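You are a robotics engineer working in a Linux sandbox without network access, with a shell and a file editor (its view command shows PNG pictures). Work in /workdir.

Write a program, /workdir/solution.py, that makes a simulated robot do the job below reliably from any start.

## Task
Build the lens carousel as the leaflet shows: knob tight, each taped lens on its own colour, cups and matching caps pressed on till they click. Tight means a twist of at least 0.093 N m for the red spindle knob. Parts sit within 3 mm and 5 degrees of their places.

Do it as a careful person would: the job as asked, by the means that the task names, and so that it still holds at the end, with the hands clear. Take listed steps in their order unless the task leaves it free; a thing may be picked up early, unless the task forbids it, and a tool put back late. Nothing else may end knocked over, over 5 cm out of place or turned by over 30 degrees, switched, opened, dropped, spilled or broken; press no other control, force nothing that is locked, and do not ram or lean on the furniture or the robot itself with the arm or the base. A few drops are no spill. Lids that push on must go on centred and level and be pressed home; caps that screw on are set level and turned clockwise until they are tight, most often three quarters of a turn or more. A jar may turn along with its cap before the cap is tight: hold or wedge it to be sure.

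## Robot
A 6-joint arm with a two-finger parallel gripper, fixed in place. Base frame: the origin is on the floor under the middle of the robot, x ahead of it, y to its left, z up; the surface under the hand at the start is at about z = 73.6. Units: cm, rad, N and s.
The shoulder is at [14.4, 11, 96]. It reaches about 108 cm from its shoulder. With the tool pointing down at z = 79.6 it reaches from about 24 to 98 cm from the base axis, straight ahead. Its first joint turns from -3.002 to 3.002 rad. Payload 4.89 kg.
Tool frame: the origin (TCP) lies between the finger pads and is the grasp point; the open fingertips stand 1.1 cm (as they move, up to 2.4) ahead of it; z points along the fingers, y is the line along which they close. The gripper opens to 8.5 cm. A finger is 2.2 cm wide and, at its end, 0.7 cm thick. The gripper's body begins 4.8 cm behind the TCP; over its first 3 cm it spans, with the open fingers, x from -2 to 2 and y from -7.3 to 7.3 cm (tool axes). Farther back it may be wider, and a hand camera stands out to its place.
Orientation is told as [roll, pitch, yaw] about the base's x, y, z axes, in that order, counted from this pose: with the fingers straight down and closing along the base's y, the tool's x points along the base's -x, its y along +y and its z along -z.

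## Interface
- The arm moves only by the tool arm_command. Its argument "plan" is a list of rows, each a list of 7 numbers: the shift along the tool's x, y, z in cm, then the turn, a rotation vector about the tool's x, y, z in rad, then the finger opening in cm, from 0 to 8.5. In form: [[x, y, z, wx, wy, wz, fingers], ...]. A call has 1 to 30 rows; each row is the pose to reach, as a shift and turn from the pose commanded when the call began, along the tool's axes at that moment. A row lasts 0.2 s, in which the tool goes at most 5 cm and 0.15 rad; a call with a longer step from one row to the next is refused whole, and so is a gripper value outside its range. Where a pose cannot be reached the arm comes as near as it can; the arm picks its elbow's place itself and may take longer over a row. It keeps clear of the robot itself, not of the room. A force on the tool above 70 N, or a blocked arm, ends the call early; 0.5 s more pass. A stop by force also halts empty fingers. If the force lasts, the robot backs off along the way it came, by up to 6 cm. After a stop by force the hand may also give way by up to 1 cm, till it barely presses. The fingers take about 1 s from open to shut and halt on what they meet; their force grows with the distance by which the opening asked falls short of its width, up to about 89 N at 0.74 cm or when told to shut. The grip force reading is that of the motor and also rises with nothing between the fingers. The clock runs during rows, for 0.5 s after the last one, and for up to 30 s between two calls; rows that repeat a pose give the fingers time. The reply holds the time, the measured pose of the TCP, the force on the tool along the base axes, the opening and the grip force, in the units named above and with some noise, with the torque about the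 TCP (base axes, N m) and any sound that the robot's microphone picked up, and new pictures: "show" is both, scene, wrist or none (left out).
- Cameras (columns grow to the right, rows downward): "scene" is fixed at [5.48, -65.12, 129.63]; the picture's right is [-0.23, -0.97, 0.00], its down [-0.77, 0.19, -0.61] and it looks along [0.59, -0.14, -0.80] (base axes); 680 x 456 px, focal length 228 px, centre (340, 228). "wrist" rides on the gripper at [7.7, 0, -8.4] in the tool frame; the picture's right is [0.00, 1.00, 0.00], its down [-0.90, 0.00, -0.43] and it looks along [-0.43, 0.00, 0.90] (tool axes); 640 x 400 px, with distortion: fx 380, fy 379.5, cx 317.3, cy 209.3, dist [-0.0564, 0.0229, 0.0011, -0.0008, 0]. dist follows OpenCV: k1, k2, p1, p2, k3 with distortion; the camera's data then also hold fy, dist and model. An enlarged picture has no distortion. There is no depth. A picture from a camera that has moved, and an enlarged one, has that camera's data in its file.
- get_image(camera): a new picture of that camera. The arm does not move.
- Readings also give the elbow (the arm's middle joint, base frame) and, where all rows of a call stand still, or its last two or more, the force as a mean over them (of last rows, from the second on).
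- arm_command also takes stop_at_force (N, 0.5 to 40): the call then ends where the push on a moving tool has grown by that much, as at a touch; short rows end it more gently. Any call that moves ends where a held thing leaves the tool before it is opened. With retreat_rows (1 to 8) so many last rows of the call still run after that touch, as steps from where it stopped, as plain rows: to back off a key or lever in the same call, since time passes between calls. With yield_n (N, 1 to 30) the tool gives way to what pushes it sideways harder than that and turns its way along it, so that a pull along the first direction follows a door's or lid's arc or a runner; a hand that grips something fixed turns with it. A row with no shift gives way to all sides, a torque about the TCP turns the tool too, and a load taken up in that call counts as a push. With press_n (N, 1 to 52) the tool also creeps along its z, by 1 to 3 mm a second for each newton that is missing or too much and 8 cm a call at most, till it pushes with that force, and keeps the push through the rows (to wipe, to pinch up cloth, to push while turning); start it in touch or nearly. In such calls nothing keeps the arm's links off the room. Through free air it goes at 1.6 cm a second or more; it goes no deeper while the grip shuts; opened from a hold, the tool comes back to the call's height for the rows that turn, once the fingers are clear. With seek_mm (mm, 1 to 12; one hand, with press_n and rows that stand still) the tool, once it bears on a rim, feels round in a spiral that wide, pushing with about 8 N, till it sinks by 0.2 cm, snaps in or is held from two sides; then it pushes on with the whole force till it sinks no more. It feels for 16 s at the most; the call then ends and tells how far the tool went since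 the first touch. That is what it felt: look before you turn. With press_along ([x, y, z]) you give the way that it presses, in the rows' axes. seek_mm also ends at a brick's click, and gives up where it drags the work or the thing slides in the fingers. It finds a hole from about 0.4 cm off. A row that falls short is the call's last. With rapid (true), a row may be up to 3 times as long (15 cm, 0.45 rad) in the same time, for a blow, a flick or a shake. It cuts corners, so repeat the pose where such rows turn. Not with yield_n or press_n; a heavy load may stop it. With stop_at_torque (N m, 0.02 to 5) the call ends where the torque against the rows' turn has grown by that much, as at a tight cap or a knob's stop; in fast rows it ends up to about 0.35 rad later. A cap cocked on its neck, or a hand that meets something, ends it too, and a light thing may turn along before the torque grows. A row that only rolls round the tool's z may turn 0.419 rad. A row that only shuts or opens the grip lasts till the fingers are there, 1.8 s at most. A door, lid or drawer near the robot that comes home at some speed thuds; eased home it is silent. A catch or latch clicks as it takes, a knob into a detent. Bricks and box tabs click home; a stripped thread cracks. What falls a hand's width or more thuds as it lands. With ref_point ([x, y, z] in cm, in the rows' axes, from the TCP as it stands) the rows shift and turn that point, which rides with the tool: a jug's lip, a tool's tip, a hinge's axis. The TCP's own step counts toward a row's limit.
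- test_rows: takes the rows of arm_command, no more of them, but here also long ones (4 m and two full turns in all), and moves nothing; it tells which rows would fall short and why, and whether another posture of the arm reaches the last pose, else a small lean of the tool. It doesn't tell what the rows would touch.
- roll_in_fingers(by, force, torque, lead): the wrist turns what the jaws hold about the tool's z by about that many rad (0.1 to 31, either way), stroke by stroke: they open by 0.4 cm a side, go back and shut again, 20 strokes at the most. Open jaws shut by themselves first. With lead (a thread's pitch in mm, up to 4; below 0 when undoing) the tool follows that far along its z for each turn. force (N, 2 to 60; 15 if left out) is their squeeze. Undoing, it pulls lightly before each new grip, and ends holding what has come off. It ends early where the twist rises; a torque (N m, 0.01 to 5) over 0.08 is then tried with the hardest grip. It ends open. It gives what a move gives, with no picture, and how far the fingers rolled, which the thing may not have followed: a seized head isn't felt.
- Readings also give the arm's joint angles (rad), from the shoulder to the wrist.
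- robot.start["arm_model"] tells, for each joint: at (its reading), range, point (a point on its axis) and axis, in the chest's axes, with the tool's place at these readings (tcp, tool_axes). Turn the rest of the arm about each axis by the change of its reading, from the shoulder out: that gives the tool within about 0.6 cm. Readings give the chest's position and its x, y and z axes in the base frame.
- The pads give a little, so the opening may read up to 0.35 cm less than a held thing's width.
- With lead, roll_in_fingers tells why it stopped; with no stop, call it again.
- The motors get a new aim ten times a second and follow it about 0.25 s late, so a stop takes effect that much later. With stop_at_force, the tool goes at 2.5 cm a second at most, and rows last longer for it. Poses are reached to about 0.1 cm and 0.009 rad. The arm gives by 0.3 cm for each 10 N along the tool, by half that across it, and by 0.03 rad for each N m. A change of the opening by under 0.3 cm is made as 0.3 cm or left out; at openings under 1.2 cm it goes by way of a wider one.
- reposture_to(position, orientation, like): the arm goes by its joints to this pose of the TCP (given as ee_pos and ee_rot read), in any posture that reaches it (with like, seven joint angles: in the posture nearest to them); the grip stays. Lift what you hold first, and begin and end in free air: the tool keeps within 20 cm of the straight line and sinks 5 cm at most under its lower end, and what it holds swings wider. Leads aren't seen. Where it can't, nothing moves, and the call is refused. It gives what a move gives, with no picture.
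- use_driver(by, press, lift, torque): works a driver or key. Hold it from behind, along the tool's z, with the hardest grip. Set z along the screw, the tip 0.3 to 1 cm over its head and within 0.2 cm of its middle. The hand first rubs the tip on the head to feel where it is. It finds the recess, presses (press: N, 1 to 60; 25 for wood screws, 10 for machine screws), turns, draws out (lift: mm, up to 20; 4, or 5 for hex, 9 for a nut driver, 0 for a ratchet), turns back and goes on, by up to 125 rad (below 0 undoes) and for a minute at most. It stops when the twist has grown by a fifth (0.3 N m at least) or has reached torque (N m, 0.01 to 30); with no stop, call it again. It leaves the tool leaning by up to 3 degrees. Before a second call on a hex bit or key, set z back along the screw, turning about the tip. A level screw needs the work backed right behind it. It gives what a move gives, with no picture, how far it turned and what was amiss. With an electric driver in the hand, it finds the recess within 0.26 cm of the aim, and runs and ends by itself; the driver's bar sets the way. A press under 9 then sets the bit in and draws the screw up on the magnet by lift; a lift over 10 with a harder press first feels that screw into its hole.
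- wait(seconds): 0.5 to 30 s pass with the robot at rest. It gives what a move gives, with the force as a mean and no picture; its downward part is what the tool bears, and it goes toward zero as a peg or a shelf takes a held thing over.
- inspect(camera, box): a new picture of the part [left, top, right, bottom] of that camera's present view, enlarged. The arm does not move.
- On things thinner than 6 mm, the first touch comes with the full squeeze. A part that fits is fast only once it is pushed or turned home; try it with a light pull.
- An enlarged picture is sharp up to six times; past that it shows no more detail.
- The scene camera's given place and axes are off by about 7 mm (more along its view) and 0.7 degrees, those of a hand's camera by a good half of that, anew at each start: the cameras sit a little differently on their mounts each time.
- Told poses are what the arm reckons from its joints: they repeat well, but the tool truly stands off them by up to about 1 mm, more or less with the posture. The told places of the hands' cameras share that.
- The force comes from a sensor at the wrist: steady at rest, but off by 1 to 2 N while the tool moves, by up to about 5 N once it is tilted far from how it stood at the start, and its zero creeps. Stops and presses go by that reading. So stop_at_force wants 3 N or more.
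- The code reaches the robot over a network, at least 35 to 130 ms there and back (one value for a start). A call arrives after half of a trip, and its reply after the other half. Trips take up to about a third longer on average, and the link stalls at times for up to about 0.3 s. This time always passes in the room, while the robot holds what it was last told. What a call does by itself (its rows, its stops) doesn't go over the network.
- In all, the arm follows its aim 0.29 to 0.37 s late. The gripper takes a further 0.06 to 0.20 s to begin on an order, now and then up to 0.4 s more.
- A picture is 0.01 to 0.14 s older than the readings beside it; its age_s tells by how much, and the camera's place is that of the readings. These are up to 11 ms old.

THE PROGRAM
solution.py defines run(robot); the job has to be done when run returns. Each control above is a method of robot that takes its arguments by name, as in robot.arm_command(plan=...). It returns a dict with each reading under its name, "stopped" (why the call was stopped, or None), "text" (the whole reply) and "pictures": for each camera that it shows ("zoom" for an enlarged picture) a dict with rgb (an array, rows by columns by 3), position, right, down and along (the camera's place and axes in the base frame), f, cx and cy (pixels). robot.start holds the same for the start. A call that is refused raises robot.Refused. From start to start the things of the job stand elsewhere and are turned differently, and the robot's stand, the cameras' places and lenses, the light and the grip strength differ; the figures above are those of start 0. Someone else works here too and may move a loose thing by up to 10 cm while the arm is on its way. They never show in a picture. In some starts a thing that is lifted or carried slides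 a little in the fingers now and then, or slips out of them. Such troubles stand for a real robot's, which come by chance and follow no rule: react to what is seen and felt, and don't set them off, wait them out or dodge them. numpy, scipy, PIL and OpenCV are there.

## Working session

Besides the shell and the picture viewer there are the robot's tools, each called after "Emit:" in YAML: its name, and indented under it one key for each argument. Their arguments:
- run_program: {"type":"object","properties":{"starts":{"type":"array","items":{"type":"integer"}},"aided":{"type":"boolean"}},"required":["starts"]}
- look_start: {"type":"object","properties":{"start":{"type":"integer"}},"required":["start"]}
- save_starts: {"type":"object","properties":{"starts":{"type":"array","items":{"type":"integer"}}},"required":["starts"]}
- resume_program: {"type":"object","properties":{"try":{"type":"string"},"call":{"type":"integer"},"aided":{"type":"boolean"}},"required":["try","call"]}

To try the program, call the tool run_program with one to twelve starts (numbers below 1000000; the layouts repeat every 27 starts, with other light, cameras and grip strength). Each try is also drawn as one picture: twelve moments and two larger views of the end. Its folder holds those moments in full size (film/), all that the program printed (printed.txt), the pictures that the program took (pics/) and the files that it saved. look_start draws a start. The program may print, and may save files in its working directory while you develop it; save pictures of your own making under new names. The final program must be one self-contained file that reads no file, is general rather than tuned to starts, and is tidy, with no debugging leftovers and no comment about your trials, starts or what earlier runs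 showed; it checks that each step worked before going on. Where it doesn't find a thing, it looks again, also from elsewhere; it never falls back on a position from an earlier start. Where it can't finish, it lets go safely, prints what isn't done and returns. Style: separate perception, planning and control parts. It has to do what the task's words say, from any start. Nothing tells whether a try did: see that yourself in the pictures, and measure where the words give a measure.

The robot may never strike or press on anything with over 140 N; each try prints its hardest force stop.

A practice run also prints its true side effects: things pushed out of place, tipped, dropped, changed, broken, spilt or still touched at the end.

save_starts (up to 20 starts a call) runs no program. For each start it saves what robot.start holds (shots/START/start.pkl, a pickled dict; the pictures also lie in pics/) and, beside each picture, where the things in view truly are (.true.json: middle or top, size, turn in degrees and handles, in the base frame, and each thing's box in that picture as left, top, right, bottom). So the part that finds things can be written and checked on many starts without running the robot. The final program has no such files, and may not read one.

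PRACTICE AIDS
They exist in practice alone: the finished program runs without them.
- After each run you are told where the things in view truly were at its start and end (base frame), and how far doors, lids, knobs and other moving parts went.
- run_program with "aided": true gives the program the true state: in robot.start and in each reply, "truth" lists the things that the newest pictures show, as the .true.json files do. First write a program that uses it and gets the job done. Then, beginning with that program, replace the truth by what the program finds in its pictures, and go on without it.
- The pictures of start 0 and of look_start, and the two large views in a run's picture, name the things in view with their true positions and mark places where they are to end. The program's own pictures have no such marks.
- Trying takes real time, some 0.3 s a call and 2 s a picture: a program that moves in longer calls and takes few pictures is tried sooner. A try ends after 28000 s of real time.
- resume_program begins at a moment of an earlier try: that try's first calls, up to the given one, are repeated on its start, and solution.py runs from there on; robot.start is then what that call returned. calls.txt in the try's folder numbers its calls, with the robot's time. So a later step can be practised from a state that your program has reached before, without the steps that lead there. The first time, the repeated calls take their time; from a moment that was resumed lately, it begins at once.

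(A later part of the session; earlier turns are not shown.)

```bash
                              point, yaw, lean, depth))

    def view_of(self, picture):
        return View(picture, self.arm.tcp, self.arm.axes, self.arm.width, self.mount)

    def picture(self, hide=()):
        view = self.view_of(self.robot.get_image(camera="wrist")["pictures"]["wrist"])
        for piece in list(hide) + ([self.arm.held] if self.arm.hold else []):
            view.cover(piece.rims())
        return view

    def close_up(self, point, reach):
        """An enlarged picture of what lies within reach of a point."""
        start = self.robot.start
        axes = Rotation.from_euler("xyz", start["ee_rot"]).as_matrix() @ tool_axes(0, 0)
        camera = View(start["pictures"]["wrist"], np.array(start["ee_pos"]), axes, FULL_OPEN, self.mount)
        point = camera.tcp + axes @ ((point - self.arm.tcp) @ self.arm.axes)
        half = min(reach * camera.scale(point), camera.size[1] / 2)
        middle = np.clip(camera.pixels(point), half, camera.size - half)
        box = [float(value) for value in (*(middle - half), *(middle + half))]
        return self.view_of(self.robot.inspect(camera="wrist", box=box)["pictures"]["zoom"])

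    def survey_pose(self, index, side=-1):
        bearing = self.middle + 0.11 * index
        tcp = self.linkage.spot(bearing, (62, 80)[index % 2], self.bench.table + SURVEY_HEIGHT)
        return Pose(tcp, bearing + side * math.pi / 2, -0.15)

    def calibrate(self):
        """Measures the camera's mount and the table's height on the first clear part in sight."""
        shapes = [CUP, RING, *CAP.values()]
        for index in sorted(range(-10, 11, 2), key=abs):
            if not self.linkage.reaches(self.survey_pose(index)):
                continue
            self.arm.glide(self.survey_pose(index))
            marks = choose(spot(self.picture(), shapes, self.bench.table), KIT, SURE)
            handy = self.linkage.spot(self.middle + 0.1, 62, 0)
            for mark in sorted(marks, key=lambda piece: apart(piece.place, handy))[:2]:
                if apart(mark.place, self.linkage.shoulder) < 76 and self.calibrate_on(mark):
                    return
        raise Setback("no part was seen well enough to check the camera on")

    def calibrate_on(self, mark):
        views = []
        for twist, lean, *offset in [(-1.9, 0, 3, 0, 14), (0, 0, 3, 0, 27), (0, 0, 3, 0, 12),
                                     (0, 0, 3, 9, 13), (0, 0, 3, -9, 13), (0, 0.35, 2, 0, 14),
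                                     (1.5, -0.45, 2, 0, 16), (1.5, 0, 2, 0, 13)]:
            yaw = self.linkage.bearing(mark.place) + twist
            pose = Pose(mark.middle - tool_axes(yaw, lean) @ offset, yaw, lean)
            if self.linkage.reaches(pose):
                self.arm.glide(pose)
                if not views:
                    mark = slide_to_fit(self.picture(), mark, 2.0)[0]
                views.append(self.close_up(mark.middle, 4.6))
        if len(views) < 7:
            return False
        mount, (mark,), scores = calibrate(views, [mark])
        log("cal", mount[:3], mount[3:] * 1000, mark.place, mark.shape.name, scores)
        if len(scores) < len(views) or min(scores) < 0.3 or np.median(scores) < 0.45:
            return False
        self.mount, self.bench.table = mount, mark.place[2]
        return True

    def survey(self, wanted):
        """Sweeps over the table, and again the other way round, till the wanted parts are found."""
        views, candidates, found = [], [], []
        shapes = list(dict.fromkeys(wanted))
        for side, margin in ((-1, 0.4), (1, 1.2)):
            for indices in (range(0, -14, -1), range(1, 14)):
                for index in indices:
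                    pose = self.survey_pose(index, side)
                    known = [p.place for p in candidates if p.score > 0.5] + [p.place for p in self.bench.loose]
                    bearings = [self.middle] + [self.linkage.bearing(place) for place in known]
                    if not min(bearings) - margin < self.linkage.bearing(pose.tcp) < max(bearings) + margin:
                        break
                    if self.linkage.reaches(pose):
                        self.travel(pose)
                        views.append(self.picture(self.bench.built))
                        candidates += spot(views[-1], shapes, self.bench.table)
            found = choose([weigh(views, piece) for piece in distinct(candidates)], wanted)
            if len(found) == len(wanted) and min(piece.score for piece in found) > SURE:
                break
        log("survey", len(views), [(p.shape.name[:8], p.score) for p in found])
        return found

    def map_room(self):
        """Looks outward along the table for the leaflet and whatever else stands up from it."""
        bench, views = self.bench, []
        bearings = [self.linkage.bearing(place) for place in bench.ground]
        for bearing in np.arange(max(bearings) + 0.1, min(bearings) - 0.1, -0.16):
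            pose = Pose(self.linkage.spot(bearing, 64, bench.table + SURVEY_HEIGHT), bearing, 0.6)
            if self.linkage.reaches(pose):
                self.travel(pose)
                views.append(self.picture())
        cloud = raised_points(views, bench.table, bench.loose + bench.built)
        points = np.vstack([cloud, leaning_boards(cloud, bench.table)])
        bench.fixed = np.column_stack([points, np.full(len(points), 0.3)])
        log("room", len(cloud), len(points))

    def take_stock(self):
        bench = self.bench
        self.arm.find_swing(self.middle, bench.table + SURVEY_HEIGHT)
        self.calibrate()
        found = self.survey(KIT)
        bench.built = [piece for piece in found if piece.shape is FOOT]
        bench.loose = [piece for piece in found if piece.shape is not FOOT]
        if not bench.built:
            raise Setback("the foot was not found")
        bench.ground = np.array([piece.place for piece in found])
        self.map_room()

    def refresh(self, view):
        """Follows loose parts that have been moved, as far as this view shows them."""
        bench = self.bench
        doubtful = [piece for piece in bench.loose if weigh([view], piece).score < 0.25]
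        settled = [piece for piece in bench.loose + bench.built if piece not in doubtful]
        shapes = [piece.shape for piece in doubtful if apart(piece.place, view.eye) < 36]
        fresh = [piece for piece in spot(view, list(dict.fromkeys(shapes)), bench.table)
                 if not any(overlap(piece, other) for other in settled)]
        for piece in choose(fresh, shapes, 0.42):
            stale = min((p for p in doubtful if p.shape is piece.shape), key=lambda p: apart(p.place, piece.place))
            if apart(stale.place, piece.place) < 14:
                log("moved", stale.shape.name, stale.place, piece.place, piece.score)
                stale.place = piece.place
                doubtful.remove(stale)

    def search(self, wanted):
        """Finds all loose parts anew."""
        self.bench.loose = [piece for piece in self.survey(wanted)
                            if not any(overlap(piece, other) for other in self.bench.built)]

    def fix(self, piece, reach=0.6):
        """The exact place of a piece under the camera, or None where it isn't there."""
        view = self.close_up(piece.top - 0.5 * UP, min(max(piece.shape.radius, 3) + 1.3, 5.5))
        if self.arm.hold:
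            view.cover(self.arm.held.rims())
        others = [other for other in self.bench.loose + self.bench.built
                  if other is not piece and other.top[2] > piece.place[2] + 0.1
                  and apart(other.place, piece.place) < piece.shape.radius + other.shape.radius + 7]
        found = pin_down(view, piece, reach, others)
        paint = paint_score(view, found, others)
        log("fix", piece.shape.name, found.place, found.place - piece.place, found.score, paint, view=view, pieces=[found], others=others)
        return found.place if found.score > SURE and paint > 0.15 else None

    def check_hold(self):
        """Looks how the part sits in the fingers."""
        arm = self.arm
        view = self.close_up(arm.held.middle, max(arm.hold.shape.width, arm.hold.shape.height) / 2 + 1.5)
        hold, score = measure_hold(view, arm.hold)
        log("hold", hold.offset - arm.hold.offset, hold.lean - arm.hold.lean, score, arm.width, view=view, pieces=[hold.piece(arm.tcp, arm.axes)])
        if score < 0.25:
            raise Setback(f"the {hold.shape.name} sits badly in the fingers")
        arm.hold = hold

    def overviews(self, point):
        """Pictures of the surroundings of a point from above, each from another side."""
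        bearing, distance = self.linkage.bearing(point), apart(point, self.linkage.shoulder)
        for twist in (0, -1.5, 1.5, 2.5):
            tcp = self.linkage.spot(bearing, min(distance, 82), self.bench.table + SURVEY_HEIGHT)
            self.travel(self.linkage.within_reach(Pose(tcp, bearing + twist, -0.05)))
            yield self.picture()

    def find_carousel(self):
        """Finds again where the carousel stands and how its platter is turned."""
        bench = self.bench
        base = max(bench.built, key=lambda piece: piece.shape.radius)
        for view in self.overviews(base.place):
            found = choose(spot(view, [base.shape], base.place[2]), [base.shape], 0.18)
            if not found:
                continue
            bench.move_carousel(pin_down(view, found[0], 0.2).place - base.place)
            discs = read_discs(view, base) if base.shape is PLATTER else {}
            log("carousel", base.place, found[0].score, discs and [d.place for d in discs.values()], view=view, pieces=[base, *(discs or {}).values()])
            if discs is None:
                continue
            if bench.discs:
                bench.move_carousel(0, bench.angle_between(bench.discs["blue"].place, discs["blue"].place))
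            else:
                bench.discs = discs
                bench.built += discs.values()
            return
        raise Setback("the carousel was not found")

    def sight(self, seat, stance):
        """Measures the seat from near the pose in which the part is to go on."""
        for _ in range(2):
            pose = stance()
            self.go_and_look(seat.support.top, pose.yaw, pose.lean)
            place = self.fix(seat.support)
            if place is not None:
                self.bench.follow(seat.support, place)
                return
            self.find_carousel()
        raise Setback(f"the {seat.support.shape.name} was not seen in its place")


class Job:
    """Takes the leaflet's steps, checks each, and tries again where one goes wrong."""

    def __init__(self, robot):
        self.robot, self.arm, self.bench = robot, Arm(robot), Bench()
        self.linkage, self.scout = self.arm.linkage, Scout(robot, self.arm, self.bench)
        self.to_do = [shape for shape in KIT if shape is not FOOT]
        self.shunned = []

    def build(self):
        bench = self.bench
        self.scout.take_stock()
        ring = self.fit(Seat(RING, bench.built[0], 1.6, 7.4))
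        self.make_room()
        platter = self.fit(Seat(PLATTER, ring, 1.2, 5.8))
        collar = self.fit(Seat(COLLAR, platter, 3.8, 4.6))
        self.fit(Seat(KNOB, collar, 0.8, 1.8))
        self.scout.find_carousel()
        cups = {c: self.fit(Seat(CUP, bench.discs[c], 0.0, 0.82, snaps=True)) for c in COLOURS}
        lenses = {c: self.fit(Seat(LENS[c], cups[c], 1.0, 2.1)) for c in COLOURS}
        for c in COLOURS:
            self.fit(Seat(CAP[c], lenses[c], LENS[c].height - 0.8, LENS[c].height, snaps=True))

    def persist(self, step):
        """Tries a step till it works, tidying up after each setback."""
        self.shunned = []
        for _ in range(5):
            try:
                return step()
            except Setback as setback:
                print(f"Trying again: {setback}.")
                self.recover()
        return step()

    def fit(self, seat):
        log("== fit", seat.shape.name, self.arm.reply["clock"])
        piece = self.persist(lambda: self.attempt(seat))
        self.bench.built.append(piece)
        self.to_do.remove(seat.shape)
        return piece

    def attempt(self, seat):
        arm, scout = self.arm, self.scout
        rise = self.headroom(seat) - seat.place[2]
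        piece = self.loose_part(seat.shape)
        most_lean = self.most_lean(seat, rise)

        def plan():
            return plan_grasp(self.linkage, piece, self.bench.columns(piece), seat.place, rise, most_lean,
                              self.shunned)

        if plan()[0] is None:
            self.shift_aside(piece)
            piece = self.bench.loose[-1]
        if seat.shape is PLATTER:
            scout.sight(seat, lambda: self.stance(plan()[0], seat.place, rise))
        self.pick(piece, plan)
        if seat.shape is not PLATTER:
            scout.sight(seat, lambda: self.stance(arm.hold, seat.place, rise))
        self.bring_over(seat.place, rise)
        if seat.shape is KNOB:
            self.screw_on(seat)
        else:
            self.push_home(seat)
        self.let_go()
        return self.check_fitted(seat)

    def loose_part(self, shape):
        for _ in range(2):
            pieces = [piece for piece in self.bench.loose if piece.shape is shape]
            if pieces:
                return min(pieces, key=lambda piece: apart(piece.place, self.bench.built[0].place))
            self.scout.search(self.to_do)
        raise Setback(f"the {shape.name} was not found")

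    def headroom(self, seat):
        """The height from which a part goes straight down to its seat."""
        return max(p.top[2] for p in self.bench.built if apart(p.place, seat.place) < 1) + 1.2

    def most_lean(self, seat, rise):
        """Low parts are held upright enough for a sure grip, as far as the seat allows."""
        if seat.shape is KNOB:
            return 0.0
        if seat.shape.height > 3:
            return 0.62
        columns = self.bench.columns()
        usable = (abs(lean) for lean in LEANS
                  if best_stance(self.linkage, planned_hold(seat.shape, lean), seat.place, columns, rise)[1])
        return max(next(usable, 0.0) + 0.1, 0.26)

    def stance(self, hold, place, rise):
        pose = hold and best_stance(self.linkage, hold, place, self.bench.columns(), rise, self.shunned)[1]
        if pose is None:
            raise Setback("there is no way to set the part down there")
        return pose

    def pick(self, piece, plan):
        """Looks closely at a part, takes it as plan() says and lifts it."""
        arm, scout, bench = self.arm, self.scout, self.bench
        arm.opening = FULL_OPEN
        for _ in range(3):
            hold, pose = plan()
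            if hold is None:
                raise Setback(f"there is no way to take the {piece.shape.name}")
            scout.go_and_look(piece.top, pose.yaw, pose.lean)
            thought = piece.place
            scout.refresh(scout.picture(bench.built))
            if apart(thought, piece.place) < 0.5:
                break
        place = scout.fix(piece)
        if place is None:
            bench.loose.remove(piece)
            raise Setback(f"the {piece.shape.name} is not where it was")
        piece.place = place
        hold, pose = plan()
        if hold is None:
            raise Setback(f"there is no way to take the {piece.shape.name}")
        log("grasp", pose.tcp, pose.yaw, pose.lean, self.linkage.posture(pose))
        arm.opening = piece.shape.width + FINGER_GAP
        drop = piece.shape.height - piece.shape.band_low + 1.2
        scout.travel(pose.shifted(max(drop, 7) * UP))
        blocked = arm.feel_down(arm.tcp[2] - pose.tcp[2] - drop, slow=0)
        if not blocked:
            arm.glide(pose.shifted(drop * UP))
            blocked = arm.feel_down(arm.tcp[2] - pose.tcp[2], slow=0.45)
        if blocked and arm.tcp[2] > pose.tcp[2] + 0.25:
            self.shunned.append(pose.yaw)
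            raise Setback(f"the fingers met something on the way to the {piece.shape.name}")
        offset = (piece.place - arm.tcp) @ arm.axes
        arm.grip(piece.shape.width - SQUEEZE)
        if abs(arm.width - piece.shape.width + 0.1) > 0.35:
            raise Setback(f"the fingers missed the {piece.shape.name}")
        arm.hold = replace(hold, offset=offset * [1, 0, 1])
        bench.loose.remove(piece)
        arm.glide(pose.shifted(2 * UP), 0.7)
        scout.check_hold()

    def bring_over(self, place, rise):
        """Carries the part to above a place, level, however it has slid in the fingers."""
        arm = self.arm
        self.scout.check_hold()
        pose = self.stance(arm.hold, place, rise)
        log("stance", pose.tcp, pose.yaw, pose.lean, self.linkage.posture(pose))
        self.scout.travel(pose.shifted(rise * UP))
        for _ in range(3):
            before = arm.hold
            self.scout.check_hold()
            if np.linalg.norm(arm.hold.offset - before.offset) < 0.1 and abs(arm.hold.lean - before.lean) < 0.015:
                break
            arm.glide(arm.hold.pose(place + rise * UP, pose.yaw), 1.0)
        arm.centre(place)

    def push_home(self, seat):
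        """Lowers the part into its seat, feeling round where it catches, and snaps it in."""
        arm, home = self.arm, seat.place[2]
        start = seat.support.place[2] + seat.mouth + 0.3
        near = home + (0.4 if seat.snaps else 0.18)
        arm.clicked = False
        offsets = [np.zeros(3), *(0.08 * heading(np.arange(4) * math.pi / 2 + arm.pose.yaw))]
        for offset in offsets:
            if arm.feel_down(arm.held.place[2] - start, slow=0.3):
                break
            arm.centre(seat.place + offset)
            arm.feel_down(0.75) or arm.feel_down(arm.held.place[2] - home + 0.5, slow=1.0)
            log("down", arm.held.place - seat.place, arm.load)
            if arm.press(lambda: arm.held.place[2] < max(near, start - 0.8), 12):
                if arm.held.place[2] > near:
                    arm.feel_down(arm.held.place[2] - home + 0.5, slow=1.0)
                arm.press(lambda: arm.held.place[2] < near, 12)
            entered = arm.held.place[2] < near
            if entered and seat.snaps:
                arm.press(lambda: arm.clicked, 55)
            log("end", arm.held.place - seat.place, arm.load, arm.clicked)
            arm.ease_off()
            if entered and (arm.clicked or not seat.snaps):
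                return
            arm.glide(arm.pose.shifted((start - arm.held.place[2]) * UP), 0.5)
            self.scout.check_hold()
        self.shunned.append(arm.pose.yaw)
        raise Setback(f"the {seat.shape.name} did not go home")

    def screw_on(self, seat):
        """Sets the knob on the thread, runs it down and tests that it is tight."""
        arm = self.arm
        mouth = seat.support.place[2] + seat.mouth
        arm.feel_down(arm.held.place[2] - mouth - 0.3, slow=0.3)
        arm.centre(seat.place)
        arm.feel_down(1.2, slow=1.2, limit=4)
        log("knob on", arm.held.place - seat.place)
        hold, arm.hold = arm.hold, None
        for _ in range(8):
            arm.note(self.robot.roll_in_fingers(by=20, force=15, torque=0.13, lead=KNOB_LEAD_MM))
            left = hold.piece(arm.tcp, arm.axes).place[2] - seat.place[2]
            log("rolled", left, arm.reply["stopped"], arm.reply.get("fingers rolled"), arm.width, arm.reply["joint angles"][6])
            if arm.reply["stopped"] or left < -0.3:
                break
        arm.grip(KNOB.width + FINGER_GAP)
        for _ in range(4):
            arm.glide(planned_hold(KNOB, 0).pose(seat.place, self.linkage.bearing(seat.place)))
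            arm.grip(KNOB.width - SQUEEZE)
            if abs(arm.width - KNOB.width) > 0.4:
                break
            tight = arm.twist_test(KNOB_TWIST)
            log("twist", tight, arm.reply["moment"], wrap(arm.pose.yaw - self.linkage.bearing(seat.place)))
            arm.grip(KNOB.width + FINGER_GAP)
            if tight:
                return
        raise Setback("the knob did not come tight")

    def let_go(self):
        arm = self.arm
        if arm.hold:
            width, arm.hold = arm.hold.shape.width, None
            arm.grip(width + FINGER_GAP)
        arm.glide(self.linkage.within_reach(arm.pose.shifted(4 * UP)), 1.5)

    def check_fitted(self, seat):
        piece, pose = Piece(seat.shape, seat.place), self.arm.pose
        self.bench.built.append(piece)
        self.scout.go_and_look(piece.top, pose.yaw, pose.lean)
        place = self.scout.fix(piece)
        self.bench.built.remove(piece)
        if place is None:
            raise Setback(f"the {seat.shape.name} is not in its place")
        self.bench.follow(seat.support, at_height(place, seat.support.place[2]))
        return Piece(seat.shape, place)

    def set_down(self):
        """Puts the held part on a free place of the table."""
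        arm, bench = self.arm, self.bench
        reserved = [[*bench.built[0].top, PLATTER.radius + 1]] if arm.hold.shape is not PLATTER else []
        place = free_spot(self.linkage, arm.hold.shape, arm.tcp, bench.ground, np.vstack([bench.columns()] + reserved))
        self.bring_over(place, 1.5)
        arm.feel_down(2.2, slow=1.4)
        bench.loose.append(Piece(arm.hold.shape, at_height(arm.held.place, bench.table)))
        self.let_go()

    def shift_aside(self, piece):
        log("shift aside", piece.shape.name)
        self.pick(piece, lambda: plan_grasp(self.linkage, piece, self.bench.columns(piece), shunned=self.shunned))
        self.set_down()

    def make_room(self):
        """Moves away the parts that the platter would cover or hem in."""
        def in_the_way():
            return [piece for piece in self.bench.loose if piece.shape is not PLATTER
                    and apart(piece.place, self.bench.built[0].place)
                    < PLATTER.radius + max(piece.shape.radius + 0.8, 3.6 * (piece.shape in CAP.values()))]

        def clear():
            while in_the_way():
                self.shift_aside(in_the_way()[0])

        self.persist(clear)

    def recover(self):
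        """Frees the hand."""
        arm = self.arm
        if arm.hold:
            self.set_down()
        else:
            arm.grip(arm.width + FINGER_GAP)
            self.let_go()

    def withdraw(self):
        pose = self.arm.pose
        bearing = self.linkage.bearing(pose.tcp)
        self.scout.travel(Pose(self.linkage.spot(bearing, 55, self.bench.table + SURVEY_HEIGHT), bearing, 0))


def run(robot):
    job = Job(robot)
    try:
        job.build()
        print("The carousel is built.")
    except (Setback, robot.Refused) as trouble:
        print(f"Stopped, as {trouble}. Not done: {', '.join(shape.name for shape in job.to_do)}.")
        job.recover()
    job.withdraw()
E
cat > src/z_debug.py <<'E'


_count = itertools.count()


def log(*items, view=None, pieces=(), others=()):
    def text(x):
        if isinstance(x, (float, np.floating)):
            return "%.2f" % x
        if isinstance(x, (list, tuple, np.ndarray)):
            return "[" + " ".join(text(y) for y in x) + "]"
        return str(x)
    line = " ".join(text(x) for x in items)
    if view is not None:
        im = view.rgb[:, :, ::-1].copy()
        for p in pieces:
            for u in view.pixels(p.to_base(visible_outline(view, p, others)[0])):
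                cv2.circle(im, (int(round(u[0])), int(round(u[1]))), 1, (255, 0, 255), -1)
        name = "v%03d" % next(_count)
        cv2.putText(im, name + " " + line[:60], (3, 14), 0, 0.5, (0, 255, 255))
        cv2.imwrite(name + ".jpg", im)
        line += " @" + name
    with open("log.txt", "a") as f:
        f.write(line + "\n")


def print(*a):
    import builtins
    builtins.print(*a)
    log("PRINT", *a)
E
echo 'cp sol.py solution.py' >> build.sh; sh build.sh; python3 -c "
import sol,pickle,numpy as np
from sol import *
s=pickle.load(open('shots/3/start.pkl','rb')); L=Linkage(s); print(vars(L)); print(L.posture(Pose(np.array(s['ee_pos']),0,0)),s['joint angles'])
print(np.allclose(tool_axes(.3,.2),turn(.3*UP)@turn([0,-.2,0])@np.diag([-1,1,-1])))"
```

```text
{'shoulder': array([ 6.  ,  0.  , 96.01]), 'span': np.float64(81.70620550332464), 'knuckle': np.float64(10.002929947556646), 'sideways': np.float64(13.396588006025832), 'hand': np.float64(24.206725455703918), 'swing': [-2.96706, 2.96706], 'roll': 2.93433}
(np.float64(37.4769809738567), -1.6180981062045567, -1.6180981062045567) [-1.618, -0.044, 0.0, 1.998, 1.953, 1.571, -1.62]
True
```

Emit:
run_program:
  starts: [0]

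```text
start 0: the program ran to its end; ended at 1189 s after 634 calls; force stops 0; side effects: none; picture: runs/015_start0/film.png
truly, at the start (base frame, cm): iron carousel foot middle [41.5, -53.7, 77.8], turned -132.0 degrees; nylon glide ring middle [68.1, -30.3, 74.2], turned -127.0 degrees; pegged wooden platter middle [70.8, -53.5, 75.5], turned 128.0 degrees; brass collar middle [39.9, -38.6, 74.0], turned 173.0 degrees; blue-taped lens middle [32.2, -85.1, 76.5], turned 33.0 degrees; green-taped lens middle [25.8, -61.5, 76.9], turned -153.0 degrees; yellow-taped lens middle [52.8, -65.4, 75.9], turned -29.0 degrees; white-taped lens middle [21.3, -72.5, 77.2], turned 143.0 degrees; red spindle knob middle [48.8, -42.5, 74.6], turned 33.0 degrees; grey lens cup middle [59.3, -34.4, 74.6], turned 156.0 degrees; blue-dotted cap middle [22.9, -86.9, 74.2], turned 175.0 degrees; grey lens cup middle [32.0, -41.0, 74.6], turned 149.0 degrees; green-dotted cap middle [6.8, -60.8, 74.2], turned 35.0 degrees; grey lens cup middle [22.2, -51.0, 74.6], turned 72.0 degrees; yellow-dotted cap middle [6.9, -75.8, 74.2], turned -125.0 degrees; grey lens cup middle [14.3, -66.4, 74.6], turned -48.0 degrees
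truly, at the end (base frame, cm): pegged wooden platter middle [41.5, -53.7, 78.3], turned 100.0 degrees; brass collar middle [41.5, -53.7, 80.6], turned 163.0 degrees; blue-taped lens middle [46.9, -57.5, 81.5], turned 77.0 degrees; green-taped lens middle [45.3, -48.2, 81.9], turned -151.0 degrees; yellow-taped lens middle [36.0, -49.8, 80.9], turned -34.0 degrees; white-taped lens middle [37.7, -59.0, 82.2], turned 158.0 degrees; red spindle knob middle [41.5, -53.7, 82.1], turned 72.0 degrees; grey lens cup middle [45.3, -48.3, 78.6], turned 110.0 degrees; blue-dotted cap middle [46.9, -57.5, 84.2], turned -161.0 degrees; grey lens cup middle [37.7, -59.1, 78.6], turned 143.0 degrees; green-dotted cap middle [45.3, -48.2, 85.0], turned 74.0 degrees; grey lens cup middle [36.1, -49.9, 78.6], turned 92.0 degrees; yellow-dotted cap middle [36.0, -49.8, 83.1], turned -95.0 degrees; grey lens cup middle [46.9, -57.5, 78.6], turned -29.0 degrees; white-dotted cap middle [37.7, -59.0, 85.7], turned 29.0 degrees
The carousel is built.
```

```bash
cd /workdir && ls && wc -l src/*.py && ls runs | tail -5 && ls runs/015_start0 | head -50
```

```text
__pycache__
base.py
build.sh
cal0.py
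dat.py
data
exp.py
gather.py
log.txt
mont.py
pics
prof0.py
runs
shots
sol.py
solution.py
src
start0
t_cal.py
t_det.py
t_prof.py
t_prof2.py
t_room.py
tmp
vis.py
   57 src/a_head.py
  217 src/b_kit.py
  216 src/c_view.py
  120 src/d_detect.py
   56 src/e_room.py
   44 src/f_held.py
  201 src/m_plan.py
  144 src/p_control.py
  547 src/t_job.py
   30 src/z_debug.py
 1632 total
013_start9
014_start16
014_start8
014_start9
015_start0
calls.txt
film
film.png
log.txt
pics
printed.txt
solution.py
v000.jpg
v001.jpg
v002.jpg
v003.jpg
v004.jpg
v005.jpg
v006.jpg
v007.jpg
v008.jpg
v009.jpg
v010.jpg
v011.jpg
v012.jpg
v013.jpg
v014.jpg
v015.jpg
v016.jpg
v017.jpg
v018.jpg
v019.jpg
v020.jpg
v021.jpg
v022.jpg
v023.jpg
v024.jpg
v025.jpg
v026.jpg
v027.jpg
v028.jpg
v029.jpg
v030.jpg
v031.jpg
v032.jpg
v033.jpg
v034.jpg
v035.jpg
v036.jpg
v037.jpg
v038.jpg
v039.jpg
v040.jpg
v041.jpg
v042.jpg
```

```bash
cd /workdir && cat src/a_head.py src/b_kit.py src/c_view.py
```

```text
"""Builds the lens carousel: ring, platter, collar, knob, cups, lenses and caps, in that order.

Lengths are in cm, angles in rad and forces in N. The file has five parts: what is known of the
kit and the hand, perception, planning, control, and the job that ties them together.
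"""
import itertools
import math
from dataclasses import dataclass, field, replace

import cv2
import numpy as np
from scipy.optimize import least_squares
from scipy.spatial.transform import Rotation

UP = np.array([0.0, 0.0, 1.0])


class Setback(Exception):
    """A step did not work this time; it may work when it is tried again."""


def turn(vector):
    return Rotation.from_rotvec(vector).as_matrix()


def wrap(angle):
    return (angle + math.pi) % (2 * math.pi) - math.pi


def heading(angle):
    """Level unit vectors for one angle or many."""
    angle = np.asarray(angle, float)
    return np.stack([np.cos(angle), np.sin(angle), np.zeros_like(angle)], -1)


def apart(a, b):
    """Level distance between points."""
    return np.linalg.norm((np.asarray(a) - b)[..., :2], axis=-1)


def at_height(point, z):
    return np.array([point[0], point[1], z], float)


def ramp(value, low, high):
    return np.clip((value - low) / (high - low), 0.0, 1.0)


def grid(*axes):
    return np.stack(np.meshgrid(*axes, indexing="ij"), -1).reshape(-1, len(axes))


def steps(reach, step):
    count = math.ceil(reach / step - 1e-9)
    return np.arange(-count, count + 1) * step


# --------------------------------------------------------------------------------------------
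# The kit and the hand
# --------------------------------------------------------------------------------------------

class Shape:
    """A turned part.

    section: the corners (radius, height) of its cut; marks: further circles that show on it;
    keys: its boldest circles; paint: (radius, height, colour); grip: the width where it is held,
    and the lowest and highest level of that band.
    """

    CELL = 0.02

    def __init__(self, name, section, keys, paint, marks=(), grip=None):
        self.name, self.keys, self.paint = name, keys, paint
        self.section = np.array(section, float)
        self.circles = [c for c in list(section) + list(marks) if c[0] > 0]
        self.radius, self.height = self.section.max(0)
        self.width, self.band_low, self.band_high = grip or (None, None, None)
        self.hull = cv2.convexHull(self.section.astype(np.float32))[:, 0]
        corners = np.round(self.section / self.CELL).astype(np.int32) + [0, 4]
        body = np.zeros(corners.max(0)[::-1] + 5, np.uint8)
        cv2.fillPoly(body, [corners], 1)
        self.core = cv2.erode(body, np.ones((3, 3), np.uint8)).astype(bool)

    def hides(self, points, eye):
        """Which points the body hides from the eye; all in the shape's own frame."""
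        rays = eye - points
        rays /= np.linalg.norm(rays, axis=1, keepdims=True)
        size = math.hypot(self.radius, self.height / 2)
        nearest = ((UP * self.height / 2 - points) * rays).sum(1)
        first, last = np.maximum(nearest - size, 0), np.maximum(nearest + size, 0)
        way = first[:, None] + (last - first)[:, None] * np.linspace(0.05, 1, 36) ** 1.5
        probes = points[:, None] + way[..., None] * rays[:, None]
        rows = np.clip(np.rint(probes[..., 2] / self.CELL) + 4, 0, self.core.shape[0] - 1)
        cols = np.minimum(np.rint(apart(probes, 0) / self.CELL), self.core.shape[1] - 1)
        return self.core[rows.astype(int), cols.astype(int)].any(1)

    def outline(self, eye, spacing):
        """Points on the edges that the eye sees, and the edges' directions there."""
        points, ways = [], []
        for radius, z in self.circles:
            count = max(16, int(2 * math.pi * math.sqrt(2.5 * radius) / spacing))
            angles = np.arange(count) * 2 * math.pi / count
            points.append(radius * heading(angles) + z * UP)
            ways.append(heading(angles + math.pi / 2))
        bearing, distance = math.atan2(eye[1], eye[0]), math.hypot(eye[0], eye[1])
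        for (radius, low), (other, high) in zip(self.section, self.section[1:]):
            if radius == other and high - low > 2 * spacing and distance > 1.5 * radius > 0:
                levels = np.arange(low + spacing, high, 2 * spacing)[:, None]
                for side in (-1, 1):
                    flank = heading(bearing + side * math.acos(radius / distance))
                    points.append(radius * flank + levels * UP)
                    ways.append(np.ones_like(levels) * UP)
        points, ways = np.vstack(points), np.vstack(ways)
        seen = ~self.hides(points, eye)
        return points[seen], ways[seen]


def lens_shape(colour, radius, height, front):
    shoulder = height - 0.75
    return Shape(
        f"{colour}-taped lens",
        [(0, 0), (2.2, 0), (2.2, 1.2), (radius, 1.2), (radius, shoulder), (front, shoulder),
         (front, height - 0.07), (front - 0.08, height), (front - 0.2, height),
         (front - 0.2, height - 0.23), (0, height - 0.23)],
        keys=[(radius, shoulder), (radius, 1.2)],
        marks=[(radius, 2.6), (radius, 1.6), (front - 0.6, height - 0.23)],
        paint=[(radius + 0.02, 2.1, colour), (radius + 0.02, 3.4, "black")],
        grip=(2 * radius, max(1.7, shoulder - 2.4), shoulder))


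def cap_shape(colour, radius):
    return Shape(
        f"{colour}-dotted cap",
        [(0, 0.8), (radius - 0.3, 0.8), (radius - 0.3, 0), (radius, 0), (radius, 1.1), (0, 1.15)],
        keys=[(radius, 1.2), (1.4, 1.2)], marks=[(1.4, 1.18)],
        paint=[(0.4, 1.2, colour), (1.0, 1.2, colour), (1.85, 1.2, "black")],
        grip=(2 * radius, 0.2, 1.15))


FOOT = Shape(
    "foot", [(0, 0), (7.5, 0), (7.5, 1.4), (7.3, 1.6), (0.6, 1.6), (0.6, 7.35), (0.4, 7.4),
             (0.4, 8.3), (0.31, 8.4), (0, 8.4)],
    keys=[(7.4, 1.6)], paint=[(3.0, 1.6, "grey"), (6.0, 1.6, "grey")])
RING = Shape(
    "glide ring", [(0.62, 0), (2.8, 0), (2.8, 1.2), (0.75, 1.2), (0.62, 1.07)],
    keys=[(2.8, 1.2), (0.65, 1.2)], paint=[(1.2, 1.2, "white"), (2.2, 1.2, "white")],
    grip=(5.6, 0.3, 1.2))
PLATTER = Shape(
    "platter", [(0.62, 0), (10.2, 0), (10.2, 1.0), (10.0, 1.2), (2.0, 1.2), (2.0, 3.6), (1.8, 3.8),
                (0.62, 3.8)],
    keys=[(10.15, 1.2)], paint=[(2.6, 1.2, "wood"), (1.3, 3.8, "wood")], grip=(4.0, 1.7, 3.7))
COLLAR = Shape(
    "collar", [(0.62, 0), (1.4, 0), (1.4, 0.8), (0.73, 0.8), (0.62, 0.69)],
    keys=[(1.4, 0.8), (0.65, 0.8)], paint=[(1.05, 0.8, "brass")], grip=(2.8, 0.18, 0.8))
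KNOB = Shape(
    "knob", [(0, 0), (1.6, 0), (1.6, 1.9), (1.52, 2.0), (0, 2.0)],
    keys=[(1.55, 2.0)], paint=[(0.4, 2.0, "red"), (1.1, 2.0, "red")], grip=(3.2, 0.4, 1.9))
CUP = Shape(
    "cup", [(0.63, 0), (2.7, 0), (2.7, 2.1), (2.4, 2.1), (2.27, 1.97), (2.27, 1.0), (0.63, 1.0)],
    keys=[(2.7, 2.0), (2.3, 2.0), (0.62, 1.2)], paint=[(1.3, 1.0, "grey"), (2.5, 2.1, "grey")],
    grip=(5.5, 0.5, 2.1))
COLOURS = ("white", "yellow", "green", "blue")
LENS_SIZES = {"white": (2.55, 7.3, 1.95), "yellow": (2.65, 4.7, 2.15),
              "green": (2.85, 6.6, 2.55), "blue": (2.75, 5.8, 2.35)}
LENS = {c: lens_shape(c, *LENS_SIZES[c]) for c in COLOURS}
CAP = {c: cap_shape(c, LENS_SIZES[c][2] + 0.3) for c in COLOURS}
DISC = {c: Shape(f"{c} disc", [(0, 0), (0.6, 0), (0.6, 0.72), (0.52, 0.82), (0, 0.82)], keys=[],
                 marks=[(3.35, 0.02)], paint=[(3.1, 0.03, c)]) for c in COLOURS}
KIT = [FOOT, RING, PLATTER, COLLAR, KNOB] + 4 * [CUP] + list(LENS.values()) + list(CAP.values())

PLATTER_DECK = 1.2
DISC_CIRCLE = 6.6
FULL_OPEN = 8.5


@dataclass(eq=False)
class Piece:
    """A shape somewhere: the middle of its underside, and its axes."""
    shape: Shape
    place: np.ndarray
    axes: np.ndarray = field(default_factory=lambda: np.eye(3))
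    score: float = 0.0

    @property
    def top(self):
        return self.place + self.axes[:, 2] * self.shape.height

    @property
    def middle(self):
        return (self.place + self.top) / 2

    def to_base(self, points):
        return self.place + points @ self.axes.T

    def to_own(self, points):
        return (points - self.place) @ self.axes

    def rims(self):
        """Points all round the piece's outer corners."""
        ways = heading(np.linspace(0, 2 * math.pi, 12 + int(3 * self.shape.radius), endpoint=False))
        return self.to_base(np.vstack([radius * ways + z * UP for radius, z in self.shape.hull]))


def tool_axes(yaw, lean):
    """Fingers down, the camera on the side away from yaw, the tips leaning toward yaw."""
    cy, sy, cl, sl = math.cos(yaw), math.sin(yaw), math.cos(lean), math.sin(lean)
    return np.array([[-cy * cl, -sy, cy * sl], [-sy * cl, cy, sy * sl], [-sl, 0.0, -cl]])


def tip_ahead(opening):
    """How far the fingertips stand ahead of the TCP; they swing on links."""
    def swing(width):
        return math.sqrt(5.715 ** 2 - (width / 2 - 0.5) ** 2)
    return 1.1 + swing(opening) - swing(FULL_OPEN)


def finger_sections(opening, side):
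    """Rectangular cuts through one finger from its tip back to the palm, in the tool frame."""
    half, tip = opening / 2, tip_ahead(opening)
    cuts = [(tip, 1.1, half, half + 0.75), (tip - 1.8, 1.1, half, half + 1.0),
            (tip - 3.8, 1.3, half, half + 2.3), (tip - 4.6, 1.9, half - 0.2, half + 3.05),
            (-7.0, 2.0, 0.5, 6.9)]
    return np.array([[(x, side * y, z) for x in (-wide, wide) for y in (inner, outer)]
                     for z, wide, inner, outer in cuts])


def hand_points(opening):
    """Points on the fingers, the palm and the camera, in the tool frame."""
    points = []
    for side in (-1, 1):
        cuts = finger_sections(opening, side)
        cuts = np.concatenate([cuts, (cuts[:, :2] + cuts[:, 2:]) / 2], axis=1)
        points += [near + (far - near) * t for near, far in zip(cuts, cuts[1:]) for t in (0, 0.5)]
        points.append(cuts[-1])
    points += [radius * heading(np.arange(12) * math.pi / 6) + z * UP
               for radius, z in ((2.0, -4.8), (3.9, -7.5), (4.4, -12), (4.4, -17))]
    points.append(grid([5.5, 8, 10.5], [-2, 0, 2], [-7.4, -11.5]))
    return np.vstack(points)


@dataclass(frozen=True, eq=False)
class Pose:
    tcp: np.ndarray
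    yaw: float
    lean: float

    @property
    def axes(self):
        return tool_axes(self.yaw, self.lean)

    def shifted(self, shift):
        return replace(self, tcp=self.tcp + shift)


@dataclass(frozen=True, eq=False)
class Hold:
    """A part in the fingers: its underside in the tool frame, and the lean that holds it level."""
    shape: Shape
    offset: np.ndarray
    lean: float

    def piece(self, tcp, axes):
        return Piece(self.shape, tcp + axes @ self.offset, axes @ tool_axes(0, self.lean).T)

    def pose(self, place, yaw):
        """The pose of the hand that has the part stand at a place."""
        return Pose(place - tool_axes(yaw, self.lean) @ self.offset, yaw, self.lean)

    def slid(self, shift, tilt):
        """The hold after the part has tilted about its middle and shifted in the tool frame."""
        swing = (tool_axes(0, self.lean)[2] - tool_axes(0, self.lean + tilt)[2]) * self.shape.height / 2
        return Hold(self.shape, self.offset + swing + shift, self.lean + tilt)


# --------------------------------------------------------------------------------------------
# Perception
# --------------------------------------------------------------------------------------------

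class View:
    """A picture of the wrist camera. mount corrects the camera's told place and turn."""

    def __init__(self, picture, tcp, axes, opening, mount):
        self.rgb = np.ascontiguousarray(picture["rgb"], np.uint8)
        self.size = np.array(self.rgb.shape[1::-1])
        self.focal = np.array([picture["f"], picture.get("fy", picture["f"])], float)
        self.centre = np.array([picture["cx"], picture["cy"]], float) - 0.5
        self.distortion = picture.get("dist")
        self.told_eye = np.array(picture["position"], float)
        left, _, right = np.linalg.svd([picture["right"], picture["down"], picture["along"]])
        self.told_axes = left @ right
        self.tcp, self.tool = tcp, axes
        self.correct(mount)
        self.tones = np.sqrt(self.rgb.astype(np.float32) / 255 + 0.02)
        self.fields = {}
        self.covered = np.zeros(self.rgb.shape[:2], np.uint8)
        for side in (-1, 1):
            cuts = tcp + finger_sections(opening, side) @ axes.T
            for near, far in zip(cuts, cuts[1:]):
                self.cover(np.vstack([near, far]))

    def correct(self, mount):
        self.eye = self.told_eye + mount[:3] @ self.told_axes
        self.axes = turn(mount[3:]) @ self.told_axes

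    def cover(self, points):
        """Marks the patch that a convex thing with these corners covers."""
        hull = cv2.convexHull(np.clip(self.pixels(points), -2e4, 2e4).astype(np.int32))
        cv2.fillConvexPoly(self.covered, hull, 1)
        cv2.polylines(self.covered, [hull], True, 1, int(0.03 * self.focal[0]))

    def pixels(self, points):
        local = (points - self.eye) @ self.axes.T
        flat = np.clip(local[..., :2] / np.maximum(local[..., 2:], 0.5), -3, 3)
        if self.distortion is not None:
            k1, k2, p1, p2, k3 = self.distortion
            x, y = flat[..., 0], flat[..., 1]
            r2 = np.minimum(x * x + y * y, 1.5)
            gain = 1 + r2 * (k1 + r2 * (k2 + r2 * k3))
            flat = np.stack([x * gain + 2 * p1 * x * y + p2 * (r2 + 2 * x * x),
                             y * gain + 2 * p2 * x * y + p1 * (r2 + 2 * y * y)], -1)
        return self.centre + self.focal * flat

    def rays(self, pixels):
        flat = ((np.asarray(pixels, float) - self.centre) / self.focal).reshape(-1, 1, 2)
        if self.distortion is not None:
            flat = cv2.undistortPoints(flat, np.eye(3), np.array(self.distortion, float))
        rays = np.column_stack([flat[:, 0], np.ones(len(flat))]) @ self.axes
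        return rays / np.linalg.norm(rays, axis=1, keepdims=True)

    def scale(self, point):
        """Pixels per cm at a point."""
        return self.focal[0] / max((point - self.eye) @ self.axes[2], 0.5)

    def shows(self, pixels):
        inside = ((pixels > 2) & (pixels < self.size - 3)).all(-1)
        index = np.clip(pixels, 0, self.size - 1).astype(int)
        return inside & (self.covered[index[..., 1], index[..., 0]] == 0)

    def field(self, blur):
        blur = max(1.0, round(blur))
        if blur not in self.fields:
            self.fields[blur] = edge_field(self.tones, blur)
        return self.fields[blur]


def sample(image, pixels):
    """Values of an image at a table of pixels."""
    return cv2.remap(image, pixels.astype(np.float32), None, cv2.INTER_LINEAR,
                     borderMode=cv2.BORDER_REPLICATE)


def edge_field(tones, blur, valid=None):
    """Edge normals as vectors of twice their angle, near unit length where the edge is clear."""
    smooth = cv2.GaussianBlur(tones, (0, 0), blur)
    gx, gy = (cv2.Sobel(smooth, cv2.CV_32F, *order, scale=1 / 8) for order in ((1, 0), (0, 1)))
    xx, yy, xy = (np.einsum("ijk,ijk->ij", a, b) for a, b in ((gx, gx), (gy, gy), (gx, gy)))
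    power = xx + yy
    grain = np.median((power if valid is None else power[valid]).ravel()[::7])
    floor = 2 * grain + (0.006 / blur) ** 2 + 0.35 * cv2.GaussianBlur(power, (0, 0), 3 * blur)
    return np.dstack([xx - yy, 2 * xy]) / (power + floor)[..., None]


def visible_outline(view, piece, others=(), spacing=0.3):
    """The piece's edges that show in the view, in its own frame, and their share of all."""
    points, ways = piece.shape.outline(piece.to_own(view.eye), spacing)
    seen = unhidden(view, piece.to_base(points), others)
    return points[seen], ways[seen], seen.mean()


def unhidden(view, points, others):
    seen = view.shows(view.pixels(points))
    for other in others:
        seen &= ~other.shape.hides(other.to_own(points), other.to_own(view.eye))
    return seen


def edge_normals(view, points, ways):
    along = view.pixels(points + 0.02 * ways) - view.pixels(points)
    along /= np.linalg.norm(along, axis=-1, keepdims=True) + 1e-12
    return np.stack([along[..., 1], -along[..., 0]], -1)


def edge_scores(view, piece, shifts, detail, others=()):
    """How well the picture's edges match the piece's, for each shift of it; and the share seen."""
    points, ways, share = visible_outline(view, piece, others, 0.4)
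    if len(points) < 12:
        return np.zeros(len(shifts)), 0.0
    points = piece.to_base(points)
    nx, ny = edge_normals(view, points, ways @ piece.axes.T).T
    found = sample(view.field(detail * view.scale(piece.middle)), view.pixels(points + shifts[:, None]))
    return (found[..., 0] * (nx * nx - ny * ny) + found[..., 1] * 2 * nx * ny).mean(1), share


def slide_to_fit(view, piece, reach, step=0.1, others=()):
    """The piece where it matches best within reach on its level, and the share of it that shows."""
    shifts = grid(steps(reach, step), steps(reach, step), [0.0])
    scores, share = edge_scores(view, piece, shifts, 0.6 * step, others)
    best = scores.argmax()
    return replace(piece, place=piece.place + shifts[best], score=scores[best]), share


def nearest_edges(view, piece, reach, others):
    """Pairs outline points with the strongest edge within reach pixels across the outline."""
    points, ways, _ = visible_outline(view, piece, others, 0.15)
    if len(points) == 0:
        return points, np.zeros((0, 2)), np.zeros((0, 2))
    base = piece.to_base(points)
    pixels, normals = view.pixels(base), edge_normals(view, base, ways @ piece.axes.T)
    offsets = steps(reach + 1.5, 0.5)
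    strips = pixels[:, None] + normals[:, None] * offsets[:, None]
    beside = (normals[:, ::-1] * [1, -1])[:, None]
    tones = sum(sample(view.tones, strips + k * beside) for k in (-2, -1, 0, 1, 2)) / 5
    slope = np.linalg.norm(tones[:, 4:] + tones[:, 3:-1] - tones[:, 1:-3] - tones[:, :-4], axis=2)
    peaks = (slope[:, 1:-1] >= slope[:, :-2]) & (slope[:, 1:-1] > slope[:, 2:])
    best, rows = (slope[:, 1:-1] * peaks).argmax(1), np.arange(len(points))
    before, peak, after = (slope[rows, best + k] for k in range(3))
    offset = offsets[best + 3] + 0.25 * (after - before) / np.maximum(2 * peak - before - after, 1e-9)
    weight = np.sqrt(ramp(peak, 0.02, 0.15)) * peaks[rows, best]
    good = weight > 0
    return points[good], (pixels + normals * offset[:, None])[good], (normals * weight[:, None])[good]


def adjust(scene, spread, reaches=(4, 2.5, 1.5, 1.5), others=()):
    """Finds the small unknowns that lay outlines on edges.

    scene(unknowns) gives pairs of a view and a piece; spread is each unknown's likely size.
    """
    unknowns = np.zeros(len(spread))
    for reach in reaches:
        matches = [nearest_edges(view, piece, reach, others) for view, piece in scene(unknowns)]

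        def misses(trial):
            gaps = [((view.pixels(piece.to_base(points)) - edges) * normals).sum(1)
                    for (view, piece), (points, edges, normals) in zip(scene(trial), matches)]
            gaps = np.concatenate(gaps) * 3 / reach
            return np.concatenate([np.sign(gaps) * np.sqrt(np.log1p(gaps ** 2)), trial / spread])

        unknowns = least_squares(misses, unknowns, x_scale=spread, max_nfev=12).x
    return unknowns


def pin_down(view, piece, reach, others=()):
    """The exact place, on its level, of a piece that is within reach of where it is thought."""
    rough, _ = slide_to_fit(view, piece, reach, 0.08, others)

    def scene(shift):
        return [(view, replace(rough, place=rough.place + [*shift, 0]))]

    exact = scene(adjust(scene, np.array([0.2, 0.2]), others=others))[0][1]
    return slide_to_fit(view, exact, 0, 0.05, others)[0]


def calibrate(views, pieces):
    """The camera's mount, the table's height and the pieces' places from views all round them."""
    mount = np.zeros(6)
    places = np.array([piece.place for piece in pieces])
    spread = np.concatenate([[0.5] * 3, [0.01] * 3, [1.0], np.ones(2 * len(pieces))])

    def unpack(unknowns):
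        shifts = np.column_stack([unknowns[7:].reshape(-1, 2), np.full(len(pieces), unknowns[6])])
        for view in views:
            view.correct(mount + unknowns[:6])
        return [replace(piece, place=place) for piece, place in zip(pieces, places + shifts)]

    for reach in (1.6, 0.5):
        sightings = []
        for view, (index, piece) in itertools.product(views, enumerate(unpack(0 * spread))):
            found, share = slide_to_fit(view, piece, reach)
            if share > 0.8 and found.score > 0.25:
                sightings.append((view, index, view.pixels(found.top), view.scale(found.top)))

        def misses(unknowns):
            moved = unpack(unknowns)
            gaps = [(view.pixels(moved[index].top) - pixel) / scale / 0.05
                    for view, index, pixel, scale in sightings]
            return np.concatenate(gaps + [unknowns / spread])

        unknowns = least_squares(misses, 0 * spread, x_scale=spread, loss="soft_l1").x
        places = np.array([piece.place for piece in unpack(unknowns)])
        mount = mount + unknowns[:6]

    def scene(unknowns):
        moved = unpack(unknowns)
        return [(view, moved[index]) for view, index, _, _ in sightings]

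    unknowns = adjust(scene, spread, (2.5, 1.5, 1.5))
    scores = [slide_to_fit(view, piece, 0, 0.05)[0].score for view, piece in scene(unknowns)]
    return mount + unknowns[:6], unpack(unknowns), scores
```

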